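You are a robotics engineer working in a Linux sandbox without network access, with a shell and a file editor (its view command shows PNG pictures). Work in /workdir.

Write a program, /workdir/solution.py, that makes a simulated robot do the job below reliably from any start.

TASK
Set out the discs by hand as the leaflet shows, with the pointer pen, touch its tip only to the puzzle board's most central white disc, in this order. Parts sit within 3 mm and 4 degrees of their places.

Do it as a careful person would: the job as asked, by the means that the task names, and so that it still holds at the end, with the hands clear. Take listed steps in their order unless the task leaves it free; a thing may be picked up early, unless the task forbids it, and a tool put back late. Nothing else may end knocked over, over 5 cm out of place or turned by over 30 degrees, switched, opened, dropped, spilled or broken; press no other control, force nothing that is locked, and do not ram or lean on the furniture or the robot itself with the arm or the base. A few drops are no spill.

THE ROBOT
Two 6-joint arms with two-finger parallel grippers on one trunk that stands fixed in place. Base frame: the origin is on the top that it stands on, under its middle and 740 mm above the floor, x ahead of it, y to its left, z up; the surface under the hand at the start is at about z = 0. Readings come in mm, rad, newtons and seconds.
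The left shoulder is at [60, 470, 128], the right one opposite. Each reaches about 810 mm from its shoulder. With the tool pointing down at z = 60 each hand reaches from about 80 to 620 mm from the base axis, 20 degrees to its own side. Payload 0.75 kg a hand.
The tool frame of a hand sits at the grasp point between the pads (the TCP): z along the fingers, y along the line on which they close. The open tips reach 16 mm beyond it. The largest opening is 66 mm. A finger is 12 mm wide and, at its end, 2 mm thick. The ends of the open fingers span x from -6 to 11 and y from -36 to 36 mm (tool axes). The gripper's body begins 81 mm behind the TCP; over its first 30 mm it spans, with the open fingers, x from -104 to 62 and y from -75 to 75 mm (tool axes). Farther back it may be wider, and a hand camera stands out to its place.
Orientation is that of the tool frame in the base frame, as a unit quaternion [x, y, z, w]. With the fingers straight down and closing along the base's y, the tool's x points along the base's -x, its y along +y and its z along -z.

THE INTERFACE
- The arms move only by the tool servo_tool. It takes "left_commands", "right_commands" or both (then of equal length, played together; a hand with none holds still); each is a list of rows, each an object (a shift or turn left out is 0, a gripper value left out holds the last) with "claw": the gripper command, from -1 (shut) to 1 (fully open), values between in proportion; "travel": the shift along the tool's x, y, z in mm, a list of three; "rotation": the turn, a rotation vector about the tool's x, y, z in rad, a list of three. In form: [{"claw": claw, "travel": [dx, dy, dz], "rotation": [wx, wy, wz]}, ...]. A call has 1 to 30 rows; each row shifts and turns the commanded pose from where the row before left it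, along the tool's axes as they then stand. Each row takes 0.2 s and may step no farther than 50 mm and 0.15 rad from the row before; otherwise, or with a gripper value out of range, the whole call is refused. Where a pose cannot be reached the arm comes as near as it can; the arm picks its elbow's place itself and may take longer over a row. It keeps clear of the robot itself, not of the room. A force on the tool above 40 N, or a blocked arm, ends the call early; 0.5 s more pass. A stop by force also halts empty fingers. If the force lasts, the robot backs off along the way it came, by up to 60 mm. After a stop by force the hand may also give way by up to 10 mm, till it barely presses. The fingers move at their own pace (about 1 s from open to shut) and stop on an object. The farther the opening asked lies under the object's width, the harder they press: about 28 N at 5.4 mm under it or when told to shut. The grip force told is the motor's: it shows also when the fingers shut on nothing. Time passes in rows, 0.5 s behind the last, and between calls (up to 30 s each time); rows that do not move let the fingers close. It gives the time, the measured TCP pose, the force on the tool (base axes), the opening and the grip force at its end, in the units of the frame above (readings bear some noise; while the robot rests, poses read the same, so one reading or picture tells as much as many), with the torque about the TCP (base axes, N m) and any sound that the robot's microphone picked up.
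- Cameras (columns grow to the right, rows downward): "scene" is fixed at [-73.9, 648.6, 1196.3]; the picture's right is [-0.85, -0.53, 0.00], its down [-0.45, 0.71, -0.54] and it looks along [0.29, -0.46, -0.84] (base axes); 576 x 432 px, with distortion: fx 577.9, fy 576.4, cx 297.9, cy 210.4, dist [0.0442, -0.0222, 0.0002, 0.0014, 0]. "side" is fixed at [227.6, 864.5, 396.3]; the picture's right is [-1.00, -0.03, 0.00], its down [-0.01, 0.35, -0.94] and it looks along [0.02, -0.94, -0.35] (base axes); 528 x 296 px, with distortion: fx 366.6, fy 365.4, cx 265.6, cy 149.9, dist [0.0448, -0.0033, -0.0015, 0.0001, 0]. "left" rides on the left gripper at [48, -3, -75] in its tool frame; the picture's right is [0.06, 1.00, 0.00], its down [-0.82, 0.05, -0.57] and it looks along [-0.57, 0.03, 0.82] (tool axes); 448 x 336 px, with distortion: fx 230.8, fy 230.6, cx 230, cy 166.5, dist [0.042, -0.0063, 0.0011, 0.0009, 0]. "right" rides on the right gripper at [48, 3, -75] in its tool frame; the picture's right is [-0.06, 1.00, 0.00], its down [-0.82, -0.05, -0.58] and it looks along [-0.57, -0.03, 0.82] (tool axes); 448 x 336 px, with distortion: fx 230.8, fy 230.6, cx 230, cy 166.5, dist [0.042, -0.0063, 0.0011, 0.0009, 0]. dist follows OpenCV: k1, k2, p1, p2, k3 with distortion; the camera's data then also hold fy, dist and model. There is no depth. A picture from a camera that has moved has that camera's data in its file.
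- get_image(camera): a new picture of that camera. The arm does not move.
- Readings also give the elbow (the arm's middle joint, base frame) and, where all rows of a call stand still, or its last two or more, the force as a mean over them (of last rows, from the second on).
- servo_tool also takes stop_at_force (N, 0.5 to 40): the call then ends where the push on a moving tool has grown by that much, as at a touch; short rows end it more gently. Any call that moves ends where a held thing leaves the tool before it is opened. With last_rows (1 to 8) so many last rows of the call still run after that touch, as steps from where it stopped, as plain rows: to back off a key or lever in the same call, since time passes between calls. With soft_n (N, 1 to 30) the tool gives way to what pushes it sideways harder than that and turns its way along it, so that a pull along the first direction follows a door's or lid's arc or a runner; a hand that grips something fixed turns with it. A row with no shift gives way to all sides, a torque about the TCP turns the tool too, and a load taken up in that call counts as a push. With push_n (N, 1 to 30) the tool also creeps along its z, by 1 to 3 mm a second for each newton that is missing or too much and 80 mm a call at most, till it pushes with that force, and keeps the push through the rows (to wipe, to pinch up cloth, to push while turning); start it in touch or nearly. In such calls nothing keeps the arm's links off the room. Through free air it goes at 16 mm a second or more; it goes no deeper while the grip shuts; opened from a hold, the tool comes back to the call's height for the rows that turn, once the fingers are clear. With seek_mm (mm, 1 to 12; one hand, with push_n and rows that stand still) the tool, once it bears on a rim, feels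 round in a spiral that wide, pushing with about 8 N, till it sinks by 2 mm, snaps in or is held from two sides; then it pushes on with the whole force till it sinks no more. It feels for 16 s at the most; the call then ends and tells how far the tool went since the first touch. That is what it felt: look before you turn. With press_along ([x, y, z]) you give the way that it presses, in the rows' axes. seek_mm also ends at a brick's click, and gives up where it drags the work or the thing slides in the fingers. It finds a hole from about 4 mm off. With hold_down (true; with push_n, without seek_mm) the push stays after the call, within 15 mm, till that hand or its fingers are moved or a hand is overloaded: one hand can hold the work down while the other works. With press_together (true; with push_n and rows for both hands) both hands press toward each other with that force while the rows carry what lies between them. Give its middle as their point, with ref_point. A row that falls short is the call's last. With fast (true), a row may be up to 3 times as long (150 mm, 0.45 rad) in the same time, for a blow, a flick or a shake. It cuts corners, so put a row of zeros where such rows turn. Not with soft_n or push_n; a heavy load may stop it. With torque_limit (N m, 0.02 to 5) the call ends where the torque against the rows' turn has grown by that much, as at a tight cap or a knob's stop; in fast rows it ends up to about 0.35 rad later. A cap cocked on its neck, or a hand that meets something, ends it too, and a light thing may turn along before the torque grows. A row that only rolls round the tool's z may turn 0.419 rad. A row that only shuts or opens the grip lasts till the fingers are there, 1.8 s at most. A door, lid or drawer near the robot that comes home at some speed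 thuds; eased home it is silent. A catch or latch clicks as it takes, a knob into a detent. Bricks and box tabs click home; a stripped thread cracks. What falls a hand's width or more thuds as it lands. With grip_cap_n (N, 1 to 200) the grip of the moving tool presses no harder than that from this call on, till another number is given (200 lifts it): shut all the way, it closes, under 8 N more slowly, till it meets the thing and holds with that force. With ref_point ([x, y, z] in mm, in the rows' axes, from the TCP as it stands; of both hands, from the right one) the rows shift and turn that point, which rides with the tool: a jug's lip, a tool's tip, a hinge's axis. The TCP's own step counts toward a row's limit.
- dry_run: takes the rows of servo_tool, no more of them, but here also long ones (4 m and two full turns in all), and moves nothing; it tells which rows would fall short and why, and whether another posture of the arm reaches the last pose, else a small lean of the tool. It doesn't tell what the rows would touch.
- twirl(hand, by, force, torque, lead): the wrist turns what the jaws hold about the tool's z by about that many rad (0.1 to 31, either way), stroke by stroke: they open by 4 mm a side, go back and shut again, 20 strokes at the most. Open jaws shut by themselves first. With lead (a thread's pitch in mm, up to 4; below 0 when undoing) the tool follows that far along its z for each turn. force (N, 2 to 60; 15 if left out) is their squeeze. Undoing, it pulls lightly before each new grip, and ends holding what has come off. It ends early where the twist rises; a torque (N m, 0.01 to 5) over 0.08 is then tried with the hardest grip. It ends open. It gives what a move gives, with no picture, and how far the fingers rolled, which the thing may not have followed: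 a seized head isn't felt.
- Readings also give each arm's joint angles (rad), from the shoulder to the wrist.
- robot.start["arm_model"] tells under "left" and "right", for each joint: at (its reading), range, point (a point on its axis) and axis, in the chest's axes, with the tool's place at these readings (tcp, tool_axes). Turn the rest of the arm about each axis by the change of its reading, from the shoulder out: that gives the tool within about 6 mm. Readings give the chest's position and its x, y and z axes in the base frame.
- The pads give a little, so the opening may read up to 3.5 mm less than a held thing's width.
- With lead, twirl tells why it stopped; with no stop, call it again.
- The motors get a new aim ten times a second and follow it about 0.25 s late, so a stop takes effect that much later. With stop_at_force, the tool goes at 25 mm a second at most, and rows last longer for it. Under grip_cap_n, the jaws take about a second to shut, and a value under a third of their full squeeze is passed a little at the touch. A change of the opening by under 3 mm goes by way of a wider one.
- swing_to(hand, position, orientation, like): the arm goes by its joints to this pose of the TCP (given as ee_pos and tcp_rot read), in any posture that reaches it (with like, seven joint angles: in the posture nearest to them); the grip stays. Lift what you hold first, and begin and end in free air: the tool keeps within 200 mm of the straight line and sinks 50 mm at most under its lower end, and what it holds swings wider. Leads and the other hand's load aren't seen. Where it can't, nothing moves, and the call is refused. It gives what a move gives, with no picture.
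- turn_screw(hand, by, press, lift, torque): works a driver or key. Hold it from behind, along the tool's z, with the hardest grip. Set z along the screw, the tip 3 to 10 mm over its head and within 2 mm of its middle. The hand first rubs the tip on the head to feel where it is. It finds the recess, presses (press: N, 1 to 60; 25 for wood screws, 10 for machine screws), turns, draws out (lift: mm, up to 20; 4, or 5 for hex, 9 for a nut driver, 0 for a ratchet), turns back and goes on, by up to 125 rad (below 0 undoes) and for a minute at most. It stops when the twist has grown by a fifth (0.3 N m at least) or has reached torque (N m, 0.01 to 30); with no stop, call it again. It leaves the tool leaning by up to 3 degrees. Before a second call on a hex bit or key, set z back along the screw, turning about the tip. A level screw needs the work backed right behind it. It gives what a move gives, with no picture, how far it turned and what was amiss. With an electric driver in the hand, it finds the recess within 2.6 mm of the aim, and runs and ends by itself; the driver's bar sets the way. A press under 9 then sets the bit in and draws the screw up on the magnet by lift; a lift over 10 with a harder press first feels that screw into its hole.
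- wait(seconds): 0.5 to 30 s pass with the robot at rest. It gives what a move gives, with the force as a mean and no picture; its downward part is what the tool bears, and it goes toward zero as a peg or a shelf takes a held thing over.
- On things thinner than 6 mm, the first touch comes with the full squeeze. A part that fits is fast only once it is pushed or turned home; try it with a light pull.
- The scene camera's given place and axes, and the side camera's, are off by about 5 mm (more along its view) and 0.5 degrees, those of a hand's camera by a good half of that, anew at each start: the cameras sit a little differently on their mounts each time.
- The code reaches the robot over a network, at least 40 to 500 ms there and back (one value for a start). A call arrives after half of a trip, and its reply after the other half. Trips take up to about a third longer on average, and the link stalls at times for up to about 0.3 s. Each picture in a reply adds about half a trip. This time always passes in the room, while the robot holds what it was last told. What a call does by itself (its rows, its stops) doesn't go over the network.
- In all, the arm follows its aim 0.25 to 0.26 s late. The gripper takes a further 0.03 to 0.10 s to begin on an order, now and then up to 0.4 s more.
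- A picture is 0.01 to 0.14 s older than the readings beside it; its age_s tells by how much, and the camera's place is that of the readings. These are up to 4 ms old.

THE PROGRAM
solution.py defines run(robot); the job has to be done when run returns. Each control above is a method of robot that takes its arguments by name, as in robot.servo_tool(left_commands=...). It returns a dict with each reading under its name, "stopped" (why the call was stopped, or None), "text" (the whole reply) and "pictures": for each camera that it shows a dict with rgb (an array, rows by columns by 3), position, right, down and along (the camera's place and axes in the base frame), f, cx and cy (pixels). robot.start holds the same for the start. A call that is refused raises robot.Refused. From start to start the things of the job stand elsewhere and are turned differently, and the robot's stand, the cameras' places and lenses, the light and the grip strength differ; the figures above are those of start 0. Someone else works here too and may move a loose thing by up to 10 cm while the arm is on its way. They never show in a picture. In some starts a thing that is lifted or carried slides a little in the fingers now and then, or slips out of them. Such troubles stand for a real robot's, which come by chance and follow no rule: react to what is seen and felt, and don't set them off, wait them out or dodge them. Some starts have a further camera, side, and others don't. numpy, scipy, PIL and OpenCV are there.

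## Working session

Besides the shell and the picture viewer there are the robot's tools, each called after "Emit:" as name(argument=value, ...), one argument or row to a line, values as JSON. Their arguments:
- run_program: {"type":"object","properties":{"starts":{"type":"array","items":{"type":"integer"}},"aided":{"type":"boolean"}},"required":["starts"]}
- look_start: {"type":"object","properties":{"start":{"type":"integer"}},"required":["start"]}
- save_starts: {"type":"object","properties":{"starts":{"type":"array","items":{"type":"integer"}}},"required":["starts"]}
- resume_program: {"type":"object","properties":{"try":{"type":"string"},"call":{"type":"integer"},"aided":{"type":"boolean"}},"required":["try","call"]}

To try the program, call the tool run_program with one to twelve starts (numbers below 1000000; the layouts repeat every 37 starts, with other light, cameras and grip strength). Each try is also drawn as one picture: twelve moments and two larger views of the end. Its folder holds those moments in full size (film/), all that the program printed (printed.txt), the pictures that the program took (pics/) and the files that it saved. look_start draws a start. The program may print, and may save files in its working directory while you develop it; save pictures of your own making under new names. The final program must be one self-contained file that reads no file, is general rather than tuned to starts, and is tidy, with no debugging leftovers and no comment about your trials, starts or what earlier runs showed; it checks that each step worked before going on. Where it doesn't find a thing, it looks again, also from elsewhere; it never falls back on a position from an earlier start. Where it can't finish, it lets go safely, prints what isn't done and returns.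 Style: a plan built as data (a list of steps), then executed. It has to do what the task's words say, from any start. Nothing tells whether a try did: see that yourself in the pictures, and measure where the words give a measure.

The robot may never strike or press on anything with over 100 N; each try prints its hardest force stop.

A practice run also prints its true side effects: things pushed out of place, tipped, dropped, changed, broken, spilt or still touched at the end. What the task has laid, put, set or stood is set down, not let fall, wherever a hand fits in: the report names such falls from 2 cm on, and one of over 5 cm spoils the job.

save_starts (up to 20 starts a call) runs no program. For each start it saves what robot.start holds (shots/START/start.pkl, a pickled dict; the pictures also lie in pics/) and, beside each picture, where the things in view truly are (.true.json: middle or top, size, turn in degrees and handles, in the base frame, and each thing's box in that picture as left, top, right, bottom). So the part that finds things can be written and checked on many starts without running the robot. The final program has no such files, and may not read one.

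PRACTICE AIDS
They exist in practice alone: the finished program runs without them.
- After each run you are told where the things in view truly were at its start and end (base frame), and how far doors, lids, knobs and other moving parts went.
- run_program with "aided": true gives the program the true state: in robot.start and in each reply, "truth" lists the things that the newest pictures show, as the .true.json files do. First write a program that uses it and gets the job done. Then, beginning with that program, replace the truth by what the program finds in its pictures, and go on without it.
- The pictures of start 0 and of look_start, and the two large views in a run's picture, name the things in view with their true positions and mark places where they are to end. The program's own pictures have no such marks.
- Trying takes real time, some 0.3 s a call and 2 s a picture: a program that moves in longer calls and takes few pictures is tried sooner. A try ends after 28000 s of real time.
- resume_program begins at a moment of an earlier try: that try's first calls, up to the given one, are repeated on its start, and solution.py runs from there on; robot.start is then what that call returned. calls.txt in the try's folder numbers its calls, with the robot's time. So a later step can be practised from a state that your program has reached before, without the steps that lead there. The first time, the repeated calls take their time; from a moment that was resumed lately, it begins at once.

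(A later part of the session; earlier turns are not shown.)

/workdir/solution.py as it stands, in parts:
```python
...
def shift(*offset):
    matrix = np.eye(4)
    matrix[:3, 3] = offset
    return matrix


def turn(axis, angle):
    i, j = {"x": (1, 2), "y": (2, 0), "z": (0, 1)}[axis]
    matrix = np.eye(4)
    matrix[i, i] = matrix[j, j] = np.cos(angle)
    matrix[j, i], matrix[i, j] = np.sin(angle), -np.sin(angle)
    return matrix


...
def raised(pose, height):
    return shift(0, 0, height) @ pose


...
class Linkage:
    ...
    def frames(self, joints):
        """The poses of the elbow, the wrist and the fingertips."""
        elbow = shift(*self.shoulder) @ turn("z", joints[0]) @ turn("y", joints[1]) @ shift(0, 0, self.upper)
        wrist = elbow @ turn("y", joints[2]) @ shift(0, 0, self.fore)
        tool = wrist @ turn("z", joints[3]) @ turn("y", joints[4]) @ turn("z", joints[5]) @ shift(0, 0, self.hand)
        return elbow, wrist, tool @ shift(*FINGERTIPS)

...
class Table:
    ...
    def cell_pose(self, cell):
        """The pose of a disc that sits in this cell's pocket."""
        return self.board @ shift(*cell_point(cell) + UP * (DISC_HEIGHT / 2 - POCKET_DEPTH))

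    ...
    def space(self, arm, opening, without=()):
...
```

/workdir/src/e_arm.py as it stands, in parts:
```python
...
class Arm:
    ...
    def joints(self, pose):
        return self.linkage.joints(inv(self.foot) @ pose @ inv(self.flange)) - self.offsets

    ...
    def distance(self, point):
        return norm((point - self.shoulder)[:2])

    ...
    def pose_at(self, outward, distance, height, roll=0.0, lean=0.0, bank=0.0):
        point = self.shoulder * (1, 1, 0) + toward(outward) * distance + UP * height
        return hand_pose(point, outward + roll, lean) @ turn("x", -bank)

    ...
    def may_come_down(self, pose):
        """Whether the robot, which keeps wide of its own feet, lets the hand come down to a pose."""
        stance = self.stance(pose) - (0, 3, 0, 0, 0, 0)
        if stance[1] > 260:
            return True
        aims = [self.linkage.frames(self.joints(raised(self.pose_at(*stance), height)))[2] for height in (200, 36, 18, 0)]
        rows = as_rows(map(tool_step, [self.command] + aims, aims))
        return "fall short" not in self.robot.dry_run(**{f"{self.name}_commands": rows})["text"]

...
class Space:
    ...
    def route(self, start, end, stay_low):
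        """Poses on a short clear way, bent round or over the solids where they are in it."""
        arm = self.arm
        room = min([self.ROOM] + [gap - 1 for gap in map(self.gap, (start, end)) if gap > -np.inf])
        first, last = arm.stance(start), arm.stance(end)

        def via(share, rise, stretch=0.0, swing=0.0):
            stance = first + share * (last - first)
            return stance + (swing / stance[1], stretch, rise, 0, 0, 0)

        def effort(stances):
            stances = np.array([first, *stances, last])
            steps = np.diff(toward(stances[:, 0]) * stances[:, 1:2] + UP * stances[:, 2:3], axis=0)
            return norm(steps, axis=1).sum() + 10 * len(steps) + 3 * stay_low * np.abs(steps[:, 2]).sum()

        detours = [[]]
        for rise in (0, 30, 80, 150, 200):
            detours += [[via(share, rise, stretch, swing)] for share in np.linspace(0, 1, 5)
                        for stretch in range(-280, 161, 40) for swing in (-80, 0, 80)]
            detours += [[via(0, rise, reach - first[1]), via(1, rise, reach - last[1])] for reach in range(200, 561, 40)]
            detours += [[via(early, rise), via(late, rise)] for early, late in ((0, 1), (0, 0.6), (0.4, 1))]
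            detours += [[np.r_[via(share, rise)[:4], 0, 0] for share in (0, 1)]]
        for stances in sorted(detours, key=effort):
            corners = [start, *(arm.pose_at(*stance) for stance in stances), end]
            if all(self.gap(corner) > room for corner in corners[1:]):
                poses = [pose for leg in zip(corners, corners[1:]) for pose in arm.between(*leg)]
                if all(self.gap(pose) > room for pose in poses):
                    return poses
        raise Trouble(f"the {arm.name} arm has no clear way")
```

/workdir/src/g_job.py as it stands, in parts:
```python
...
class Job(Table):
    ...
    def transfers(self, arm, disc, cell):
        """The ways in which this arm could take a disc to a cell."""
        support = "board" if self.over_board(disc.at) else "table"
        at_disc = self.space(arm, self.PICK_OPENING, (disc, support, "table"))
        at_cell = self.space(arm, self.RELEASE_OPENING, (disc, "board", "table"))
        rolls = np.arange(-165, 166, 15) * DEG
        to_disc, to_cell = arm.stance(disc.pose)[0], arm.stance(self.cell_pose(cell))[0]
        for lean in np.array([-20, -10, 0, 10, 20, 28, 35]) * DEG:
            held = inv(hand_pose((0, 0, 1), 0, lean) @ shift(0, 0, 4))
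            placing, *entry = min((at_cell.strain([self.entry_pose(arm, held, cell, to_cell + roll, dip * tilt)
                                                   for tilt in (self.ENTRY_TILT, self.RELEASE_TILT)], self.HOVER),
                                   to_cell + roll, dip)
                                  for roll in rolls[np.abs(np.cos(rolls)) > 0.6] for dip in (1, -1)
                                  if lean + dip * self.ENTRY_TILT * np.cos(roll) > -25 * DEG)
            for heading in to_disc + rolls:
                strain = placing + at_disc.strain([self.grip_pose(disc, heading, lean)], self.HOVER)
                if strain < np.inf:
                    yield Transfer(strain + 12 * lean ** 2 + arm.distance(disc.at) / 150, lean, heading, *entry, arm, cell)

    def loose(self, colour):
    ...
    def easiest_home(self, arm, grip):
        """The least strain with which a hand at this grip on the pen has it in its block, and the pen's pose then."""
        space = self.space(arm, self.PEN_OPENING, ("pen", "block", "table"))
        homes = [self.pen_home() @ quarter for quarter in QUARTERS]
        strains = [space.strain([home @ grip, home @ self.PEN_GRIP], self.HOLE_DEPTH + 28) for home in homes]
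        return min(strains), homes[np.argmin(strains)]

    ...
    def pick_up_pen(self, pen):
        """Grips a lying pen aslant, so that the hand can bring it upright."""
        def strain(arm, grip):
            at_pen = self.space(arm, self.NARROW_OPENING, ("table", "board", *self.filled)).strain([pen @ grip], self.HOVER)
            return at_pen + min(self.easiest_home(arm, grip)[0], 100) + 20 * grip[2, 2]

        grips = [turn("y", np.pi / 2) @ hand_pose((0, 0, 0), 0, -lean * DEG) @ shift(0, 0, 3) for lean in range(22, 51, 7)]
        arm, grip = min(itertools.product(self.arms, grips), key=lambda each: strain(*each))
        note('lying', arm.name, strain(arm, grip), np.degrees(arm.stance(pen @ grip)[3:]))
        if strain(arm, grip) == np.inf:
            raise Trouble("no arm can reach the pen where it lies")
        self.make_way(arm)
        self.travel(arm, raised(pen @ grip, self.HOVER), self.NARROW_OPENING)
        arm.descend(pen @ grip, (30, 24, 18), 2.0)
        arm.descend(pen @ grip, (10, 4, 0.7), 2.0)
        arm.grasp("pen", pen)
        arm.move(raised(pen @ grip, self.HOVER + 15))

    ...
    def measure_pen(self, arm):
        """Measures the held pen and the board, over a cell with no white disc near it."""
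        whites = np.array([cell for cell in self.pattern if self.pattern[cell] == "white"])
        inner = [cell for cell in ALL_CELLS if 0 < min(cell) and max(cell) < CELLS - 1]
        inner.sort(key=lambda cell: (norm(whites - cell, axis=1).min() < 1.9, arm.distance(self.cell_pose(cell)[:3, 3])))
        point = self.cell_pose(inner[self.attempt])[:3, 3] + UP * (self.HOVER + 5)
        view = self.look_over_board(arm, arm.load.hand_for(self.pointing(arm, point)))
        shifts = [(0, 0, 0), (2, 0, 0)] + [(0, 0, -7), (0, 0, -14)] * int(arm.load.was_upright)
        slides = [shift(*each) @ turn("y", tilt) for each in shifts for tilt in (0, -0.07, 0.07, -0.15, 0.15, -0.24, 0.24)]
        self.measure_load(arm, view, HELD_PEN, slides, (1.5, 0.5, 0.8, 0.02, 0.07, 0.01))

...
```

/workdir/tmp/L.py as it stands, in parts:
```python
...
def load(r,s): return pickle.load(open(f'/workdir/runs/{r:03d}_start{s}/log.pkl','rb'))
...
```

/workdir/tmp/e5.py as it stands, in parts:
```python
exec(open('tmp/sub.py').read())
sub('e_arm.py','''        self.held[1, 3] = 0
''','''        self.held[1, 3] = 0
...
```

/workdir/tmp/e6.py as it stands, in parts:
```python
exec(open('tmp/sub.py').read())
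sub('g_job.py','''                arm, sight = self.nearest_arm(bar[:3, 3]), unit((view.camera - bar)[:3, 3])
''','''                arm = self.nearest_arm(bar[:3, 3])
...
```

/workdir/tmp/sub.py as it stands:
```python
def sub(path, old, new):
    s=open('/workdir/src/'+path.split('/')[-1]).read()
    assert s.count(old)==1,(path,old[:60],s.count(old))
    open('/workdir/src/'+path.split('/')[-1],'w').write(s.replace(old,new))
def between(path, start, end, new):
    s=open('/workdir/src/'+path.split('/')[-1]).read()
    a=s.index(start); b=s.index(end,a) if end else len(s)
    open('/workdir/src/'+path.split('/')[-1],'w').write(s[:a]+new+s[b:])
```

```bash
cd /workdir && cat > build.sh <<'E'
#!/bin/bash
cd /workdir
if [ "$1" = final ]; then cat src/[a-x]_*.py | grep -vE "^\s*note\(" > solution.py; else cat src/[a-z]_*.py > solution.py; fi
cat src/[a-x]_*.py > tmp/lib.py
python3 -c "import ast;ast.parse(open('solution.py').read())" && wc -l solution.py
E
./build.sh final; grep -nE "\bnote\(|\bdg\(" solution.py; awk 'length>120{print FILENAME": "FNR": "length}' solution.py
cat > tmp/lint.py <<'E'
import ast,re,collections,builtins,symtable
src=open('/workdir/solution.py').read();t=ast.parse(src)
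loads=collections.Counter();defs=[]
for n in ast.walk(t):
    if isinstance(n,ast.Name) and isinstance(n.ctx,ast.Load): loads[n.id]+=1
    if isinstance(n,ast.Attribute) and isinstance(n.ctx,ast.Load): loads[n.attr]+=1
    if isinstance(n,(ast.FunctionDef,ast.ClassDef)): defs.append(n.name)
    if isinstance(n,ast.Attribute) and isinstance(n.ctx,ast.Store): defs.append(n.attr)
    if isinstance(n,ast.alias): defs.append(n.asname or n.name)
    if isinstance(n,ast.Name) and isinstance(n.ctx,ast.Store): defs.append(n.id)
print('never read:',sorted({d for d in defs if not loads[d]}))
for f in ast.walk(t):
    if isinstance(f,ast.FunctionDef):
        L={n.id for n in ast.walk(f) if isinstance(n,ast.Name) and isinstance(n.ctx,ast.Load)}
        S={n.id for n in ast.walk(f) if isinstance(n,ast.Name) and isinstance(n.ctx,ast.Store)}|{a.arg for a in f.args.args}
        if S-L-{'_','self'}: print(f.name,S-L-{'_','self'})
top=symtable.symtable(src,'s','exec');G={s.get_name() for s in top.get_symbols() if s.is_assigned() or s.is_imported()}
def walk(tb):
    for s in tb.get_symbols():
        if s.is_global() and s.is_referenced() and s.get_name() not in G and not hasattr(builtins,s.get_name()): print('undefined',tb.get_name(),s.get_name())
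    for c in tb.get_children(): walk(c)
walk(top)
E
python3 tmp/lint.py; grep -nE "#|\"\"\"" solution.py | grep -iE "start|trial|run|seen|earlier|tried|debug|todo"
```

```text
1727 solution.py
solution.py: 816: 122
solution.py: 1038: 121
solution.py: 1371: 123
solution.py: 1563: 124
solution.py: 1566: 123
solution.py: 1588: 121
solution.py: 1592: 123
never read: ['_', '__init__', 'run']
1299:        """Views all over the table, beginning where the missing thing was last seen."""
1704:    """Runs the steps in turn, each until it has worked; gives the aims of those left undone."""
```

```bash
cd /workdir && cat > tmp/e7.py <<'E'
exec(open('tmp/sub.py').read())
sub('e_arm.py','''        aims = [self.linkage.frames(self.joints(raised(self.pose_at(*stance), height)))[2] for height in (200, 36, 18, 0)]
''','''        stages = [raised(self.pose_at(*stance), height) for height in (200, 36, 18, 0)]
        aims = [self.linkage.frames(self.joints(stage))[2] for stage in stages]
''')
sub('e_arm.py','''via(1, rise, reach - last[1])] for reach in range(200, 561, 40)]''','''via(1, rise, reach - last[1])]
                        for reach in range(200, 561, 40)]''')
sub('g_job.py','''arm.distance(disc.at) / 150, lean, heading, *entry, arm, cell)''','''arm.distance(disc.at) / 150,
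                                   lean, heading, *entry, arm, cell)''')
sub('g_job.py','''            at_pen = self.space(arm, self.NARROW_OPENING, ("table", "board", *self.filled)).strain([pen @ grip], self.HOVER)
            return at_pen + min(self.easiest_home(arm, grip)[0], 100) + 20 * grip[2, 2]
''','''            at_pen = self.space(arm, self.NARROW_OPENING, ("table", "board", *self.filled))
            at_home, _ = self.easiest_home(arm, grip)
            return at_pen.strain([pen @ grip], self.HOVER) + min(at_home, 100) + 20 * grip[2, 2]
''')
sub('g_job.py',''' @ shift(0, 0, 3) for lean in range(22, 51, 7)]''',''' @ shift(0, 0, 3)
                 for lean in range(22, 51, 7)]''')
sub('g_job.py','''.min() < 1.9, arm.distance(self.cell_pose(cell)[:3, 3])))''','''.min() < 1.9,
                                     arm.distance(self.cell_pose(cell)[:3, 3])))''')
sub('g_job.py','''@ turn("y", tilt) for each in shifts for tilt in (0, -0.07''','''@ turn("y", tilt) for each in shifts
                  for tilt in (0, -0.07''')
E
python3 tmp/e7.py && ./build.sh final && awk 'length>120{print FNR": "length}' solution.py; python3 tmp/lint.py; sed -n '/def note_block/,/def review/p' solution.py; sed -n '/def touch_down/,/def set_opening/p' solution.py
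```

```text
1734 solution.py
never read: ['_', '__init__', 'run']
    def note_block(self, views):
        """Brings the block's pose in line with what these views show; None where it has gone."""
        def showing(pose):
            return [view for view in views if pose is not None and share_shown(view, pose[:3, 3], 30) > 0.7]

        if self.block is not None and not showing(self.block):
            return
        known, self.block, best = self.block, None, 0.0
        for guess, least in [(known, 0.4)] + [(spot, 0.53) for spot in spot_blocks(views)]:
            if showing(guess):
                pose, quality = fit_shape(showing(guess), BLOCK, guess, (6, 6, 0.5, 0, 0, 0.3), (8, 5, 3, 2))
                if quality > max(least, best):
                    self.block, best = pose, quality

    def review(self, point):
    def touch_down(self, expected, stride, overshoot):
        """Lowers the hand in steps until it stalls and bears a light push; gives its height there.

        Friction can feign a touch, so above the expected height the push has to be plainer.
        """
        free = self.push
        while self.goal[2, 3] > expected - overshoot - 10:
            before = self.pose[2, 3]
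            self.follow([raised(self.goal, -stride)])
            height, push = self.pose[2, 3], self.push - free
            if before - height < 0.6 * stride and push > (3.5 if height < expected + 1.5 else 9):
                return height
        raise Trouble(f"the {self.name} hand feels no touch")

    def set_opening(self, opening):
```

View /workdir/runs/024_start2011/film.png

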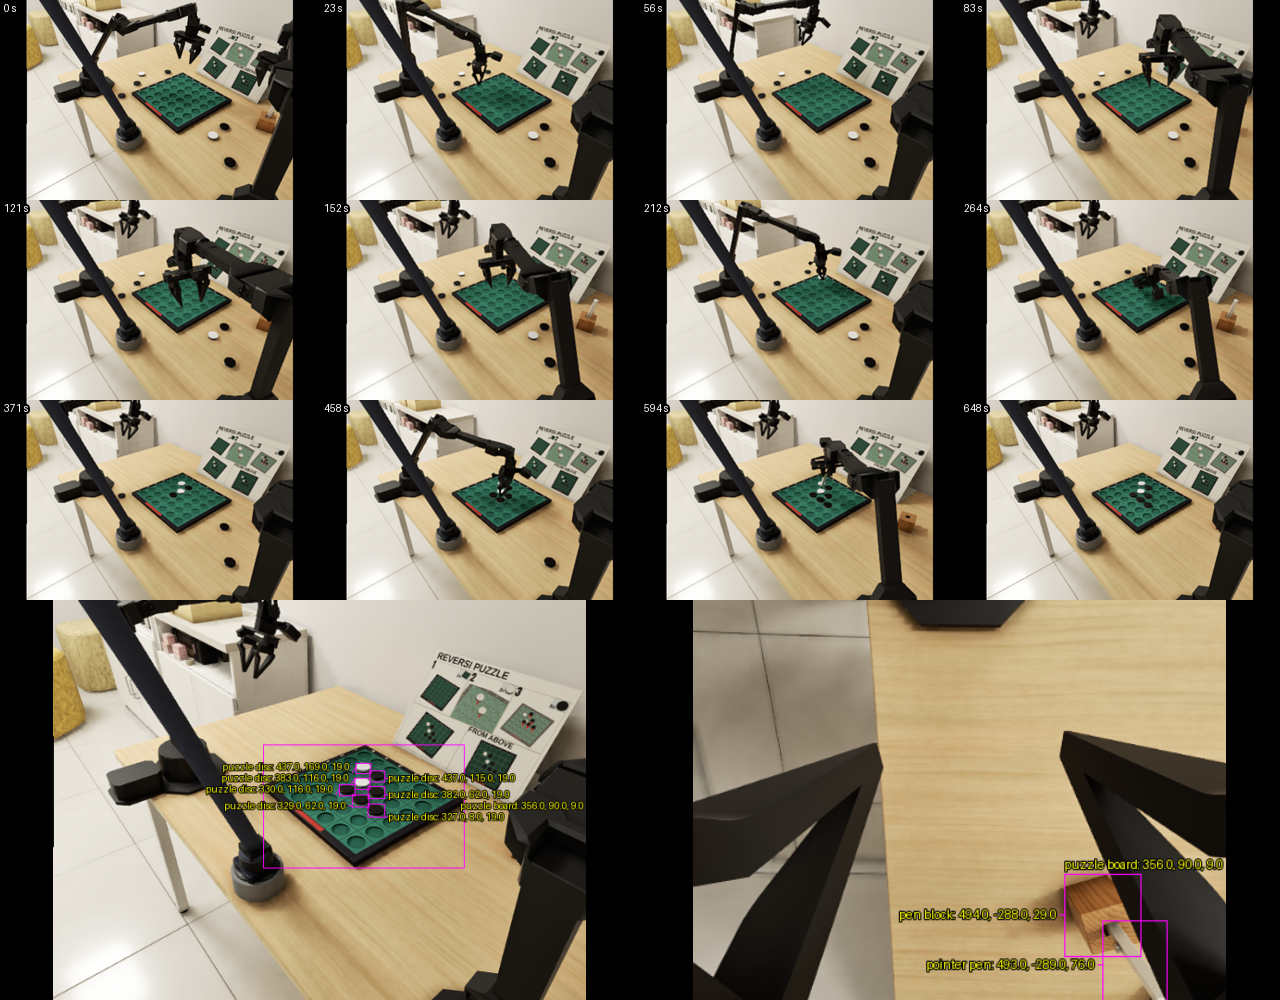

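```bash
cd /workdir && ls src && ./build.sh final && python3 tmp/lint.py; grep -cE "\bnote\(|INJECTED|pickle|open\(" solution.py; awk 'length>120' solution.py | wc -l; ls runs | tail -3; md5sum solution.py; sed -n '/^# -* the plan/,$p' solution.py
```

```text
a_base.py
b_disc.py
c_leaf.py
d_kin.py
e_arm.py
f_table.py
g_job.py
z_debug.py
1734 solution.py
never read: ['_', '__init__', 'run']
0
0
024_start2009
024_start2010
024_start2011
946c2a628d211c68e1226e21c5caa35f  solution.py
# ---------------------------------------------------------------- the plan

Step = namedtuple("Step", "aim action")
ATTEMPTS = 7


def plan_looking(job):
    plan = [Step("find the board", job.find_board)]
    for arm in job.arms:
        plan += [Step(f"calibrate the {arm.name} arm", partial(job.calibrate, arm)),
                 Step(f"look over the {arm.name} side", partial(job.survey, arm))]
    return plan + [Step("find the board's red stripe", job.find_stripe),
                   Step("read the leaflet", job.read_leaflet),
                   Step("find the pen", job.find_block)]


def plan_handwork(job):
    """The white discs, then the black ones, as in the leaflet; then the pen."""
    whites, blacks = ([cell for cell in job.pattern if job.pattern[cell] == colour] for colour in ("white", "black"))
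    central = min(whites, key=lambda cell: norm(cell_point(cell)))
    plan = [Step(f"set a {job.pattern[cell]} disc on {cell_name(cell)}", partial(job.set_disc, cell))
            for cell in whites + blacks]
    return plan + [Step("check the pattern", job.check_discs),
                   Step("take the pen", job.take_pen),
                   Step(f"touch the white disc on {cell_name(central)}", partial(job.point_at, central)),
                   Step("put the pen back", job.return_pen),
                   Step("take the hands away", job.make_way)]


def execute(job, plan):
    """Runs the steps in turn, each until it has worked; gives the aims of those left undone."""
    for index, step in enumerate(plan):
        for attempt in range(ATTEMPTS):
            job.attempt = attempt
            try:
                step.action()
                break
            except (Trouble, job.robot.Refused) as trouble:
                print(f"Trying to {step.aim}: {trouble}.")
                job.recover()
        else:
            job.give_up()
            return [each.aim for each in plan[index:]]
    return []


def run(robot):
    job = Job(robot)
    undone = execute(job, plan_looking(job))
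    if undone:
        undone += ["set out the discs", "touch the most central white disc with the pen"]
    else:
        undone = execute(job, plan_handwork(job))
    print("Not done: " + "; ".join(undone) + "." if undone else "Done.")
```

Emit:
run_program(
  starts=[3011,3012,3013,3014,3015,3016,3017,3018,3019,3020,3021,3022],
)

```text
start 3011: the program ran to its end; ended at 581 s after 440 calls; force stops 0; side effects: none; picture: runs/025_start3011/film.png
truly, at the start (base frame, mm): puzzle board middle [296.0, 76.0, 9.0], turned -93.0 degrees; puzzle disc middle [233.0, -168.0, 7.0], turned -103.0 degrees; puzzle disc middle [292.0, 335.0, 7.0], turned 67.0 degrees; puzzle disc middle [388.0, 447.0, 7.0], turned -72.0 degrees; puzzle disc middle [116.0, -202.0, 7.0], turned 165.0 degrees; puzzle disc middle [387.0, 337.0, 7.0], turned 15.0 degrees; puzzle disc middle [393.0, -168.0, 7.0], turned -90.0 degrees; puzzle disc middle [220.0, 476.0, 7.0], turned 121.0 degrees; pointer pen middle [366.0, -277.0, 76.0], turned -108.0 degrees; pen block middle [369.0, -272.0, 29.0], turned -108.0 degrees; leaflet middle [624.0, 182.0, 133.0], turned -86.0 degrees
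truly, at the end (base frame, mm): puzzle board middle [296.0, 76.0, 9.0], turned -93.0 degrees; puzzle disc middle [324.0, 101.0, 19.0], turned 67.0 degrees; puzzle disc middle [271.0, 104.0, 19.0], turned 51.0 degrees; puzzle disc middle [382.0, 153.0, 19.0], turned -107.0 degrees; puzzle disc middle [266.0, -5.0, 19.0], turned -175.0 degrees; puzzle disc middle [379.0, 98.0, 19.0], turned -11.0 degrees; puzzle disc middle [321.0, 48.0, 19.0], turned -70.0 degrees; puzzle disc middle [268.0, 50.0, 19.0], turned 69.0 degrees; pointer pen middle [372.0, -273.0, 76.0], turned -108.0 degrees; pen block middle [368.0, -273.0, 29.0], turned -108.0 degrees
Trying to set a black disc on d3: the right hand has not yet seated the disc.
Done.

start 3012: the program ran to its end; ended at 669 s after 457 calls; force stops 0; side effects: none; picture: runs/025_start3012/film.png
truly, at the start (base frame, mm): puzzle board middle [285.0, 9.0, 9.0], turned -92.0 degrees; puzzle disc middle [84.0, -238.0, 7.0], turned -62.0 degrees; puzzle disc middle [152.0, 295.0, 7.0], turned -78.0 degrees; puzzle disc middle [296.0, 350.0, 7.0], turned -121.0 degrees; puzzle disc middle [74.0, -335.0, 7.0], turned -84.0 degrees; puzzle disc middle [290.0, 259.0, 7.0], turned -95.0 degrees; puzzle disc middle [317.0, -277.0, 7.0], turned -29.0 degrees; puzzle disc middle [64.0, 313.0, 7.0], turned -71.0 degrees; pointer pen middle [289.0, -379.0, 76.0], turned -66.0 degrees; pen block middle [288.0, -374.0, 29.0], turned -66.0 degrees
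truly, at the end (base frame, mm): puzzle board middle [285.0, 9.0, 9.0], turned -92.0 degrees; puzzle disc middle [313.0, 34.0, 19.0], turned -83.0 degrees; puzzle disc middle [258.0, 38.0, 19.0], turned -67.0 degrees; puzzle disc middle [368.0, 87.0, 19.0], turned -148.0 degrees; puzzle disc middle [255.0, -72.0, 19.0], turned -105.0 degrees; puzzle disc middle [368.0, 33.0, 19.0], turned -93.0 degrees; puzzle disc middle [312.0, -20.0, 19.0], turned -2.0 degrees; puzzle disc middle [257.0, -17.0, 19.0], turned -126.0 degrees; pointer pen middle [287.0, -377.0, 76.0], turned -66.0 degrees; pen block middle [287.0, -374.0, 29.0], turned -66.0 degrees
Trying to set a black disc on d4: the left hand has not yet seated the disc.
Done.

start 3013: the program ran to its end; ended at 546 s after 423 calls; force stops 0; side effects: none; picture: runs/025_start3013/film.png
truly, at the start (base frame, mm): puzzle board middle [304.0, 94.0, 9.0], turned -96.0 degrees; puzzle disc middle [158.0, -163.0, 7.0], turned -74.0 degrees; puzzle disc middle [135.0, 339.0, 7.0], turned -138.0 degrees; puzzle disc middle [315.0, 458.0, 7.0], turned -85.0 degrees; puzzle disc middle [238.0, -286.0, 7.0], turned -91.0 degrees; puzzle disc middle [452.0, 386.0, 7.0], turned 119.0 degrees; puzzle disc middle [247.0, -142.0, 7.0], turned -83.0 degrees; puzzle disc middle [288.0, 400.0, 7.0], turned 3.0 degrees; pointer pen middle [459.0, -293.0, 76.0], turned -56.0 degrees; leaflet middle [631.0, 150.0, 133.0], turned -92.0 degrees; pen block middle [457.0, -288.0, 29.0], turned -56.0 degrees
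truly, at the end (base frame, mm): puzzle board middle [304.0, 94.0, 9.0], turned -96.0 degrees; puzzle disc middle [334.0, 117.0, 19.0], turned 83.0 degrees; puzzle disc middle [275.0, 69.0, 19.0], turned -142.0 degrees; puzzle disc middle [394.0, 165.0, 19.0], turned -139.0 degrees; puzzle disc middle [328.0, 64.0, 19.0], turned -73.0 degrees; puzzle disc middle [387.0, 112.0, 19.0], turned 86.0 degrees; puzzle disc middle [268.0, 15.0, 19.0], turned -76.0 degrees; puzzle disc middle [280.0, 124.0, 19.0], turned -38.0 degrees; pointer pen middle [457.0, -291.0, 76.0], turned -56.0 degrees; pen block middle [454.0, -290.0, 29.0], turned -56.0 degrees
Done.

start 3014: the program ran to its end; ended at 547 s after 426 calls; force stops 0; side effects: none; picture: runs/025_start3014/film.png
truly, at the start (base frame, mm): puzzle board middle [311.0, 25.0, 9.0], turned -88.0 degrees; puzzle disc middle [83.0, -209.0, 7.0], turned -60.0 degrees; puzzle disc middle [145.0, 271.0, 7.0], turned 2.0 degrees; puzzle disc middle [299.0, 374.0, 7.0], turned -57.0 degrees; puzzle disc middle [90.0, -287.0, 7.0], turned -40.0 degrees; puzzle disc middle [397.0, 289.0, 7.0], turned -1.0 degrees; puzzle disc middle [188.0, -239.0, 7.0], turned 11.0 degrees; puzzle disc middle [198.0, 354.0, 7.0], turned -105.0 degrees; pointer pen middle [365.0, -230.0, 76.0], turned -76.0 degrees; pen block middle [365.0, -225.0, 29.0], turned -76.0 degrees; leaflet middle [621.0, 31.0, 133.0], turned -91.0 degrees
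truly, at the end (base frame, mm): puzzle board middle [311.0, 25.0, 9.0], turned -88.0 degrees; puzzle disc middle [337.0, 53.0, 19.0], turned -85.0 degrees; puzzle disc middle [283.0, 52.0, 19.0], turned 20.0 degrees; puzzle disc middle [388.0, 109.0, 19.0], turned -82.0 degrees; puzzle disc middle [284.0, -3.0, 19.0], turned -73.0 degrees; puzzle disc middle [392.0, 54.0, 19.0], turned -9.0 degrees; puzzle disc middle [286.0, -57.0, 19.0], turned 11.0 degrees; puzzle disc middle [338.0, 0.0, 19.0], turned -124.0 degrees; pointer pen middle [367.0, -223.0, 76.0], turned -76.0 degrees; pen block middle [365.0, -225.0, 29.0], turned -76.0 degrees
Done.

start 3015: the program ran to its end; ended at 688 s after 410 calls; force stops 0; side effects: none; picture: runs/025_start3015/film.png
truly, at the start (base frame, mm): puzzle board middle [343.0, 86.0, 9.0], turned -89.0 degrees; puzzle disc middle [170.0, -161.0, 7.0], turned -78.0 degrees; puzzle disc middle [304.0, 340.0, 7.0], turned 1.0 degrees; puzzle disc middle [345.0, 464.0, 7.0], turned -128.0 degrees; puzzle disc middle [91.0, -272.0, 7.0], turned -21.0 degrees; puzzle disc middle [442.0, 347.0, 7.0], turned 44.0 degrees; puzzle disc middle [312.0, -167.0, 7.0], turned 178.0 degrees; puzzle disc middle [36.0, 336.0, 7.0], turned 164.0 degrees; pointer pen middle [227.0, -247.0, 76.0], turned -87.0 degrees; pen block middle [229.0, -242.0, 29.0], turned -87.0 degrees; leaflet middle [662.0, 94.0, 133.0], turned -87.0 degrees
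truly, at the end (base frame, mm): puzzle board middle [343.0, 86.0, 9.0], turned -89.0 degrees; puzzle disc middle [369.0, 112.0, 19.0], turned 78.0 degrees; puzzle disc middle [370.0, 59.0, 19.0], turned -25.0 degrees; puzzle disc middle [423.0, 167.0, 19.0], turned -166.0 degrees; puzzle disc middle [317.0, 58.0, 19.0], turned -55.0 degrees; puzzle disc middle [424.0, 113.0, 19.0], turned 18.0 degrees; puzzle disc middle [317.0, 3.0, 19.0], turned -171.0 degrees; puzzle disc middle [316.0, 113.0, 19.0], turned -136.0 degrees; pointer pen middle [232.0, -247.0, 76.0], turned -87.0 degrees; pen block middle [228.0, -243.0, 29.0], turned -87.0 degrees
Done.

start 3016: the program ran to its end; ended at 565 s after 418 calls; force stops 0; side effects: none; picture: runs/025_start3016/film.png
truly, at the start (base frame, mm): puzzle board middle [355.0, 91.0, 9.0], turned -90.0 degrees; puzzle disc middle [148.0, -141.0, 7.0], turned -119.0 degrees; puzzle disc middle [30.0, 250.0, 7.0], turned 165.0 degrees; puzzle disc middle [341.0, 393.0, 7.0], turned -120.0 degrees; puzzle disc middle [330.0, -319.0, 7.0], turned 47.0 degrees; puzzle disc middle [388.0, 320.0, 7.0], turned -83.0 degrees; puzzle disc middle [265.0, -175.0, 7.0], turned 44.0 degrees; puzzle disc middle [268.0, 458.0, 7.0], turned 66.0 degrees; pointer pen middle [425.0, -305.0, 76.0], turned -101.0 degrees; pen block middle [427.0, -300.0, 29.0], turned -101.0 degrees; leaflet middle [655.0, 48.0, 133.0], turned -89.0 degrees
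truly, at the end (base frame, mm): puzzle board middle [355.0, 91.0, 9.0], turned -90.0 degrees; puzzle disc middle [382.0, 118.0, 19.0], turned -85.0 degrees; puzzle disc middle [329.0, 65.0, 19.0], turned -139.0 degrees; puzzle disc middle [435.0, 172.0, 19.0], turned -143.0 degrees; puzzle disc middle [382.0, 64.0, 19.0], turned -165.0 degrees; puzzle disc middle [437.0, 117.0, 19.0], turned -87.0 degrees; puzzle disc middle [327.0, 10.0, 19.0], turned 49.0 degrees; puzzle disc middle [329.0, 118.0, 19.0], turned 30.0 degrees; pointer pen middle [424.0, -303.0, 76.0], turned -101.0 degrees; pen block middle [427.0, -300.0, 29.0], turned -101.0 degrees
Done.

start 3017: the program ran to its end; ended at 563 s after 419 calls; force stops 0; side effects: none; picture: runs/025_start3017/film.png
truly, at the start (base frame, mm): puzzle board middle [298.0, 84.0, 9.0], turned -90.0 degrees; puzzle disc middle [154.0, -162.0, 7.0], turned -80.0 degrees; puzzle disc middle [184.0, 356.0, 7.0], turned 61.0 degrees; puzzle disc middle [365.0, 393.0, 7.0], turned -86.0 degrees; puzzle disc middle [46.0, -291.0, 7.0], turned -171.0 degrees; puzzle disc middle [424.0, 321.0, 7.0], turned -171.0 degrees; puzzle disc middle [268.0, -213.0, 7.0], turned -81.0 degrees; puzzle disc middle [45.0, 293.0, 7.0], turned 124.0 degrees; pointer pen middle [352.0, -253.0, 76.0], turned -96.0 degrees; pen block middle [354.0, -248.0, 29.0], turned -96.0 degrees; leaflet middle [655.0, 48.0, 133.0], turned -86.0 degrees
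truly, at the end (base frame, mm): puzzle board middle [298.0, 84.0, 9.0], turned -90.0 degrees; puzzle disc middle [326.0, 111.0, 19.0], turned 76.0 degrees; puzzle disc middle [326.0, 58.0, 19.0], turned 46.0 degrees; puzzle disc middle [380.0, 165.0, 19.0], turned -116.0 degrees; puzzle disc middle [271.0, 56.0, 19.0], turned 151.0 degrees; puzzle disc middle [380.0, 110.0, 19.0], turned 163.0 degrees; puzzle disc middle [271.0, 2.0, 19.0], turned -142.0 degrees; puzzle disc middle [272.0, 111.0, 19.0], turned 175.0 degrees; pointer pen middle [352.0, -248.0, 76.0], turned -96.0 degrees; pen block middle [353.0, -248.0, 29.0], turned -96.0 degrees
Done.

start 3018: the program ran to its end; ended at 610 s after 436 calls; force stops 0; side effects: none; picture: runs/025_start3018/film.png
truly, at the start (base frame, mm): puzzle board middle [355.0, 107.0, 9.0], turned -91.0 degrees; puzzle disc middle [136.0, -135.0, 7.0], turned -101.0 degrees; puzzle disc middle [61.0, 216.0, 7.0], turned -90.0 degrees; puzzle disc middle [370.0, 400.0, 7.0], turned -65.0 degrees; puzzle disc middle [173.0, -369.0, 7.0], turned -20.0 degrees; puzzle disc middle [296.0, 342.0, 7.0], turned -89.0 degrees; puzzle disc middle [206.0, -166.0, 7.0], turned -150.0 degrees; puzzle disc middle [196.0, 402.0, 7.0], turned 29.0 degrees; pointer pen middle [464.0, -234.0, 76.0], turned -63.0 degrees; pen block middle [463.0, -229.0, 29.0], turned -63.0 degrees; leaflet middle [667.0, 33.0, 133.0], turned -91.0 degrees
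truly, at the end (base frame, mm): puzzle board middle [355.0, 107.0, 9.0], turned -91.0 degrees; puzzle disc middle [382.0, 133.0, 19.0], turned -65.0 degrees; puzzle disc middle [328.0, 80.0, 19.0], turned -46.0 degrees; puzzle disc middle [437.0, 187.0, 19.0], turned -87.0 degrees; puzzle disc middle [381.0, 80.0, 19.0], turned -167.0 degrees; puzzle disc middle [437.0, 132.0, 19.0], turned -102.0 degrees; puzzle disc middle [326.0, 26.0, 19.0], turned -154.0 degrees; puzzle disc middle [327.0, 135.0, 19.0], turned 17.0 degrees; pointer pen middle [462.0, -232.0, 76.0], turned -63.0 degrees; pen block middle [462.0, -229.0, 29.0], turned -63.0 degrees
Trying to set a black disc on d3: the right hand has not yet seated the disc.
Done.

start 3019: the program ran to its end; ended at 602 s after 423 calls; force stops 0; side effects: none; picture: runs/025_start3019/film.png
truly, at the start (base frame, mm): puzzle board middle [354.0, 30.0, 9.0], turned -89.0 degrees; puzzle disc middle [82.0, -93.0, 7.0], turned -58.0 degrees; puzzle disc middle [275.0, 299.0, 7.0], turned 168.0 degrees; puzzle disc middle [184.0, 331.0, 7.0], turned -110.0 degrees; puzzle disc middle [35.0, -307.0, 7.0], turned -100.0 degrees; puzzle disc middle [441.0, 330.0, 7.0], turned 106.0 degrees; puzzle disc middle [298.0, -217.0, 7.0], turned -133.0 degrees; puzzle disc middle [46.0, 271.0, 7.0], turned -97.0 degrees; pointer pen middle [444.0, -323.0, 76.0], turned -88.0 degrees; pen block middle [446.0, -317.0, 29.0], turned -88.0 degrees; leaflet middle [669.0, 11.0, 133.0], turned -89.0 degrees
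truly, at the end (base frame, mm): puzzle board middle [354.0, 30.0, 9.0], turned -89.0 degrees; puzzle disc middle [381.0, 58.0, 19.0], turned -23.0 degrees; puzzle disc middle [381.0, 4.0, 19.0], turned 151.0 degrees; puzzle disc middle [433.0, 112.0, 19.0], turned -108.0 degrees; puzzle disc middle [327.0, 3.0, 19.0], turned -153.0 degrees; puzzle disc middle [434.0, 59.0, 19.0], turned 78.0 degrees; puzzle disc middle [328.0, -52.0, 19.0], turned -123.0 degrees; puzzle disc middle [326.0, 56.0, 19.0], turned -50.0 degrees; pointer pen middle [449.0, -322.0, 76.0], turned -88.0 degrees; pen block middle [445.0, -317.0, 29.0], turned -88.0 degrees
Done.

start 3020: the program ran to its end; ended at 550 s after 418 calls; force stops 0; side effects: none; picture: runs/025_start3020/film.png
truly, at the start (base frame, mm): puzzle board middle [359.0, 33.0, 9.0], turned -82.0 degrees; puzzle disc middle [275.0, -224.0, 7.0], turned -94.0 degrees; puzzle disc middle [234.0, 325.0, 7.0], turned 178.0 degrees; puzzle disc middle [406.0, 380.0, 7.0], turned -76.0 degrees; puzzle disc middle [453.0, -361.0, 7.0], turned -21.0 degrees; puzzle disc middle [397.0, 297.0, 7.0], turned -151.0 degrees; puzzle disc middle [340.0, -239.0, 7.0], turned -116.0 degrees; puzzle disc middle [387.0, 483.0, 7.0], turned 179.0 degrees; pointer pen middle [434.0, -285.0, 76.0], turned -62.0 degrees; pen block middle [433.0, -279.0, 29.0], turned -62.0 degrees; leaflet middle [698.0, 29.0, 133.0], turned -85.0 degrees
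truly, at the end (base frame, mm): puzzle board middle [358.0, 34.0, 9.0], turned -82.0 degrees; puzzle disc middle [381.0, 63.0, 19.0], turned 91.0 degrees; puzzle disc middle [328.0, 58.0, 19.0], turned 175.0 degrees; puzzle disc middle [427.0, 125.0, 19.0], turned -105.0 degrees; puzzle disc middle [334.0, 2.0, 19.0], turned 70.0 degrees; puzzle disc middle [389.0, 11.0, 19.0], turned -179.0 degrees; puzzle disc middle [342.0, -51.0, 19.0], turned -84.0 degrees; puzzle disc middle [434.0, 71.0, 19.0], turned 141.0 degrees; pointer pen middle [432.0, -282.0, 76.0], turned -62.0 degrees; pen block middle [433.0, -280.0, 29.0], turned -62.0 degrees
Done.

start 3021: the program ran to its end; ended at 723 s after 468 calls; force stops 0; side effects: none; picture: runs/025_start3021/film.png
truly, at the start (base frame, mm): puzzle board middle [335.0, 72.0, 9.0], turned -91.0 degrees; puzzle disc middle [158.0, -155.0, 7.0], turned -79.0 degrees; puzzle disc middle [13.0, 211.0, 7.0], turned -81.0 degrees; puzzle disc middle [340.0, 395.0, 7.0], turned -83.0 degrees; puzzle disc middle [177.0, -297.0, 7.0], turned -137.0 degrees; puzzle disc middle [256.0, 328.0, 7.0], turned 92.0 degrees; puzzle disc middle [284.0, -163.0, 7.0], turned -100.0 degrees; puzzle disc middle [105.0, 285.0, 7.0], turned 36.0 degrees; pointer pen middle [419.0, -254.0, 76.0], turned -91.0 degrees; pen block middle [420.0, -248.0, 29.0], turned -91.0 degrees; leaflet middle [651.0, 162.0, 133.0], turned -95.0 degrees
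truly, at the end (base frame, mm): puzzle board middle [335.0, 72.0, 9.0], turned -91.0 degrees; puzzle disc middle [363.0, 98.0, 19.0], turned 105.0 degrees; puzzle disc middle [308.0, 44.0, 19.0], turned -25.0 degrees; puzzle disc middle [417.0, 151.0, 19.0], turned -110.0 degrees; puzzle disc middle [307.0, -10.0, 19.0], turned -99.0 degrees; puzzle disc middle [416.0, 96.0, 19.0], turned 83.0 degrees; puzzle disc middle [361.0, 44.0, 19.0], turned -94.0 degrees; puzzle disc middle [309.0, 100.0, 19.0], turned 73.0 degrees; pointer pen middle [423.0, -248.0, 76.0], turned -91.0 degrees; pen block middle [419.0, -248.0, 29.0], turned -91.0 degrees
Trying to set a black disc on d3: the right hand has not yet seated the disc.
Done.

start 3022: the program ran to its end; ended at 616 s after 471 calls; force stops 0; side effects: none; picture: runs/025_start3022/film.png
truly, at the start (base frame, mm): puzzle board middle [361.0, -18.0, 9.0], turned -90.0 degrees; puzzle disc middle [249.0, -246.0, 7.0], turned -70.0 degrees; puzzle disc middle [228.0, 236.0, 7.0], turned -150.0 degrees; puzzle disc middle [443.0, 358.0, 7.0], turned -55.0 degrees; puzzle disc middle [450.0, -457.0, 7.0], turned -16.0 degrees; puzzle disc middle [354.0, 209.0, 7.0], turned 6.0 degrees; puzzle disc middle [428.0, -280.0, 7.0], turned -162.0 degrees; puzzle disc middle [288.0, 362.0, 7.0], turned -22.0 degrees; pointer pen middle [265.0, -361.0, 76.0], turned -53.0 degrees; pen block middle [263.0, -356.0, 29.0], turned -53.0 degrees
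truly, at the end (base frame, mm): puzzle board middle [361.0, -18.0, 9.0], turned -90.0 degrees; puzzle disc middle [389.0, 8.0, 19.0], turned -64.0 degrees; puzzle disc middle [334.0, -44.0, 19.0], turned -158.0 degrees; puzzle disc middle [442.0, 63.0, 19.0], turned -85.0 degrees; puzzle disc middle [334.0, -99.0, 19.0], turned 34.0 degrees; puzzle disc middle [443.0, 10.0, 19.0], turned -6.0 degrees; puzzle disc middle [387.0, -46.0, 19.0], turned -137.0 degrees; puzzle disc middle [334.0, 9.0, 19.0], turned -41.0 degrees; pointer pen middle [260.0, -357.0, 76.0], turned -53.0 degrees; pen block middle [262.0, -356.0, 29.0], turned -53.0 degrees
Done.
```

```bash
cd /workdir && ls runs/025_start3011 runs/025_start3011/film; ls runs/025_start3011/pics | tail -8; sed -n '385,410p' runs/025_start3011/calls.txt | cut -c1-160
cat > tmp/chk.py <<'E'
import numpy as np
R={3011:((296,76,-93),[(324,101),(271,104),(382,153),(266,-5),(379,98),(321,48),(268,50)]),
3012:((285,9,-92),[(313,34),(258,38),(368,87),(255,-72),(368,33),(312,-20),(257,-17)]),
3013:((304,94,-96),[(334,117),(275,69),(394,165),(328,64),(387,112),(268,15),(280,124)]),
3014:((311,25,-88),[(337,53),(283,52),(388,109),(284,-3),(392,54),(286,-57),(338,0)]),
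3015:((343,86,-89),[(369,112),(370,59),(423,167),(317,58),(424,113),(317,3),(316,113)]),
3016:((355,91,-90),[(382,118),(329,65),(435,172),(382,64),(437,117),(327,10),(329,118)]),
3017:((298,84,-90),[(326,111),(326,58),(380,165),(271,56),(380,110),(271,2),(272,111)]),
3018:((355,107,-91),[(382,133),(328,80),(437,187),(381,80),(437,132),(326,26),(327,135)]),
3019:((354,30,-89),[(381,58),(381,4),(433,112),(327,3),(434,59),(328,-52),(326,56)]),
3020:((358,34,-82),[(381,63),(328,58),(427,125),(334,2),(389,11),(342,-51),(434,71)]),
3021:((335,72,-91),[(363,98),(308,44),(417,151),(307,-10),(416,96),(361,44),(309,100)]),
3022:((361,-18,-90),[(389,8),(334,-44),(442,63),(334,-99),(443,10),(387,-46),(334,9)])}
for s,((x,y,a),D) in R.items():
    z=(np.array([complex(*d) for d in D])-complex(x,y))*np.exp(-1j*np.radians(a))
    c=np.round(z.real/54+2.5);r=np.round(2.5-z.imag/54)
    print(s,[chr(97+int(i))+str(int(j)+1) for i,j in zip(c,r)],'worst %.1f mm'%abs(z-54*((c-2.5)+1j*(2.5-r))).max())
E
python3 tmp/chk.py; md5sum solution.py
```

```text
runs/025_start3011:
calls.txt
film
film.png
pics
printed.txt
solution.py

runs/025_start3011/film:
00_0s.png
01_21s.png
02_46s.png
03_83s.png
04_112s.png
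05_141s.png
06_180s.png
07_226s.png
08_283s.png
09_397s.png
10_492s.png
11_581s.png
455_right.json
455_right.png
459_right.json
459_right.png
466_right.json
466_right.png
484_right.json
484_right.png
385 514.6 s servo_tool
386 515.6 s servo_tool
387 516.6 s servo_tool
388 517.6 s servo_tool
389 518.6 s servo_tool
390 519.6 s servo_tool
391 520.4 s servo_tool
392 522.0 s servo_tool
393 524.2 s servo_tool
394 527.9 s servo_tool
395 529.0 s wait
396 529.0 s get_image
397 532.4 s servo_tool
398 533.4 s servo_tool
399 534.4 s servo_tool
400 535.3 s servo_tool
401 536.3 s servo_tool
402 537.1 s servo_tool
403 537.9 s servo_tool
404 538.7 s servo_tool
405 539.5 s servo_tool
406 540.3 s servo_tool
407 541.1 s servo_tool
408 542.1 s servo_tool
409 544.4 s servo_tool
410 545.5 s wait
3011 ['c3', 'c4', 'b2', 'e4', 'c2', 'd3', 'd4'] worst 1.9 mm
3012 ['c3', 'c4', 'b2', 'e4', 'c2', 'd3', 'd4'] worst 1.4 mm
3013 ['c3', 'd4', 'b2', 'd3', 'c2', 'e4', 'c4'] worst 1.5 mm
3014 ['c3', 'c4', 'b2', 'd4', 'c2', 'e4', 'd3'] worst 1.4 mm
3015 ['c3', 'd3', 'b2', 'd4', 'c2', 'e4', 'c4'] worst 1.6 mm
3016 ['c3', 'd4', 'b2', 'd3', 'c2', 'e4', 'c4'] worst 1.4 mm
3017 ['c3', 'd3', 'b2', 'd4', 'c2', 'e4', 'c4'] worst 1.4 mm
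3018 ['c3', 'd4', 'b2', 'd3', 'c2', 'e4', 'c4'] worst 1.6 mm
3019 ['c3', 'd3', 'b2', 'd4', 'c2', 'e4', 'c4'] worst 0.8 mm
3020 ['c3', 'c4', 'b2', 'd4', 'd3', 'e4', 'c2'] worst 1.8 mm
3021 ['c3', 'd4', 'b2', 'e4', 'c2', 'd3', 'c4'] worst 1.6 mm
3022 ['c3', 'd4', 'b2', 'e4', 'c2', 'd3', 'c4'] worst 1.4 mm
946c2a628d211c68e1226e21c5caa35f  solution.py
```

```bash
cd /workdir && cp solution.py tmp/final_solution.py && for s in $(seq 3011 3022); do n=$(grep get_image runs/025_start$s/calls.txt | tail -4 | head -1 | cut -d' ' -f1); echo "$s touch=$((n-4)) :" $(awk -v n=$n '$1>=n-6 && $1<=n{printf "%s ", $2}' runs/025_start$s/calls.txt); done; head -2 runs/025_start3011/calls.txt
python3 -c "
import json,glob
t=json.load(open(glob.glob('shots/0/pics/*scene.true.json')[0]))['things']
print([x for x in t if 'pen' in x['name']][:1])"
cat > solution.py <<'E'
import cv2
import numpy as np


def run(robot):
    for name in ("right", "scene"):
        picture = robot.get_image(camera=name)["pictures"][name]
        cv2.imwrite(f"touch_{name}.png", np.asarray(picture["rgb"])[..., ::-1])
E
```

```text
3011 touch=407 : 539.5 540.3 541.1 542.1 544.4 545.5 545.5
3012 touch=425 : 624.7 625.7 626.6 627.8 629.8 631.0 631.2
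3013 touch=390 : 506.8 507.5 508.3 509.3 511.1 512.2 512.3
3014 touch=394 : 508.6 509.4 510.3 511.2 513.1 514.2 514.2
3015 touch=377 : 635.5 636.6 637.7 639.1 641.3 642.7 643.1
3016 touch=385 : 524.9 525.9 526.7 527.7 529.4 530.5 530.6
3017 touch=387 : 521.5 522.4 523.2 524.2 526.1 527.2 527.3
3018 touch=403 : 566.5 567.4 568.2 569.3 571.1 572.2 572.4
3019 touch=391 : 559.9 560.7 561.6 562.7 564.5 565.6 565.8
3020 touch=386 : 510.5 511.3 512.1 513.1 515.0 516.1 516.2
3021 touch=427 : 662.5 663.4 664.4 665.6 667.9 669.3 669.6
3022 touch=439 : 577.9 578.7 579.5 580.4 582.1 583.2 583.3
1 4.5 s servo_tool
2 7.1 s servo_tool
[{'name': 'pointer pen', 'centre': [336.0, -285.0, 76.0], 'size': [18.0, 12.0, 140.0], 'yaw': -93.0, 'tilt': 2, 'foot_top_z': [6.0, 146.0], 'box': [357, 98, 367, 129]}]
```

Emit:
resume_program(
  try="025_start3011",
  call=407,
)

```text
start 3011: the program ran to its end; ended at 541 s after 2 calls; force stops 0; side effects: none; picture: runs/026_start3011/film.png
truly, at the start (base frame, mm): puzzle board middle [296.0, 76.0, 9.0], turned -93.0 degrees; puzzle disc middle [233.0, -168.0, 7.0], turned -103.0 degrees; puzzle disc middle [292.0, 335.0, 7.0], turned 67.0 degrees; puzzle disc middle [388.0, 447.0, 7.0], turned -72.0 degrees; puzzle disc middle [116.0, -202.0, 7.0], turned 165.0 degrees; puzzle disc middle [387.0, 337.0, 7.0], turned 15.0 degrees; puzzle disc middle [393.0, -168.0, 7.0], turned -90.0 degrees; puzzle disc middle [220.0, 476.0, 7.0], turned 121.0 degrees; pointer pen middle [366.0, -277.0, 76.0], turned -108.0 degrees; pen block middle [369.0, -272.0, 29.0], turned -108.0 degrees; leaflet middle [624.0, 182.0, 133.0], turned -86.0 degrees
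truly, at the end (base frame, mm): puzzle board middle [296.0, 76.0, 9.0], turned -93.0 degrees; puzzle disc middle [324.0, 102.0, 18.0], turned 67.0 degrees; puzzle disc middle [271.0, 104.0, 19.0], turned 51.0 degrees; puzzle disc middle [382.0, 153.0, 19.0], turned -107.0 degrees; puzzle disc middle [266.0, -5.0, 19.0], turned -175.0 degrees; puzzle disc middle [379.0, 98.0, 19.0], turned -11.0 degrees; puzzle disc middle [321.0, 48.0, 19.0], turned -70.0 degrees; puzzle disc middle [268.0, 50.0, 19.0], turned 69.0 degrees; pointer pen middle [311.0, 79.0, 91.0], turned -146.0 degrees; leaflet middle [624.0, 182.0, 133.0], turned -86.0 degrees; pen block middle [368.0, -273.0, 29.0], turned -108.0 degrees
```

Emit:
resume_program(
  try="025_start3012",
  call=425,
)

```text
start 3012: the program ran to its end; ended at 627 s after 2 calls; force stops 0; side effects: none; picture: runs/027_start3012/film.png
truly, at the start (base frame, mm): puzzle board middle [285.0, 9.0, 9.0], turned -92.0 degrees; puzzle disc middle [84.0, -238.0, 7.0], turned -62.0 degrees; puzzle disc middle [152.0, 295.0, 7.0], turned -78.0 degrees; puzzle disc middle [296.0, 350.0, 7.0], turned -121.0 degrees; puzzle disc middle [74.0, -335.0, 7.0], turned -84.0 degrees; puzzle disc middle [290.0, 259.0, 7.0], turned -95.0 degrees; puzzle disc middle [317.0, -277.0, 7.0], turned -29.0 degrees; puzzle disc middle [64.0, 313.0, 7.0], turned -71.0 degrees; pointer pen middle [289.0, -379.0, 76.0], turned -66.0 degrees; pen block middle [288.0, -374.0, 29.0], turned -66.0 degrees
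truly, at the end (base frame, mm): puzzle board middle [285.0, 9.0, 9.0], turned -92.0 degrees; puzzle disc middle [313.0, 35.0, 18.0], turned -83.0 degrees; puzzle disc middle [258.0, 38.0, 19.0], turned -67.0 degrees; puzzle disc middle [368.0, 87.0, 19.0], turned -148.0 degrees; puzzle disc middle [255.0, -72.0, 19.0], turned -105.0 degrees; puzzle disc middle [368.0, 33.0, 19.0], turned -93.0 degrees; puzzle disc middle [312.0, -20.0, 19.0], turned -2.0 degrees; puzzle disc middle [257.0, -17.0, 19.0], turned -126.0 degrees; pointer pen middle [310.0, 22.0, 94.0], turned -27.0 degrees; leaflet middle [617.0, -122.0, 133.0], turned -89.0 degrees; pen block middle [287.0, -374.0, 29.0], turned -66.0 degrees
```

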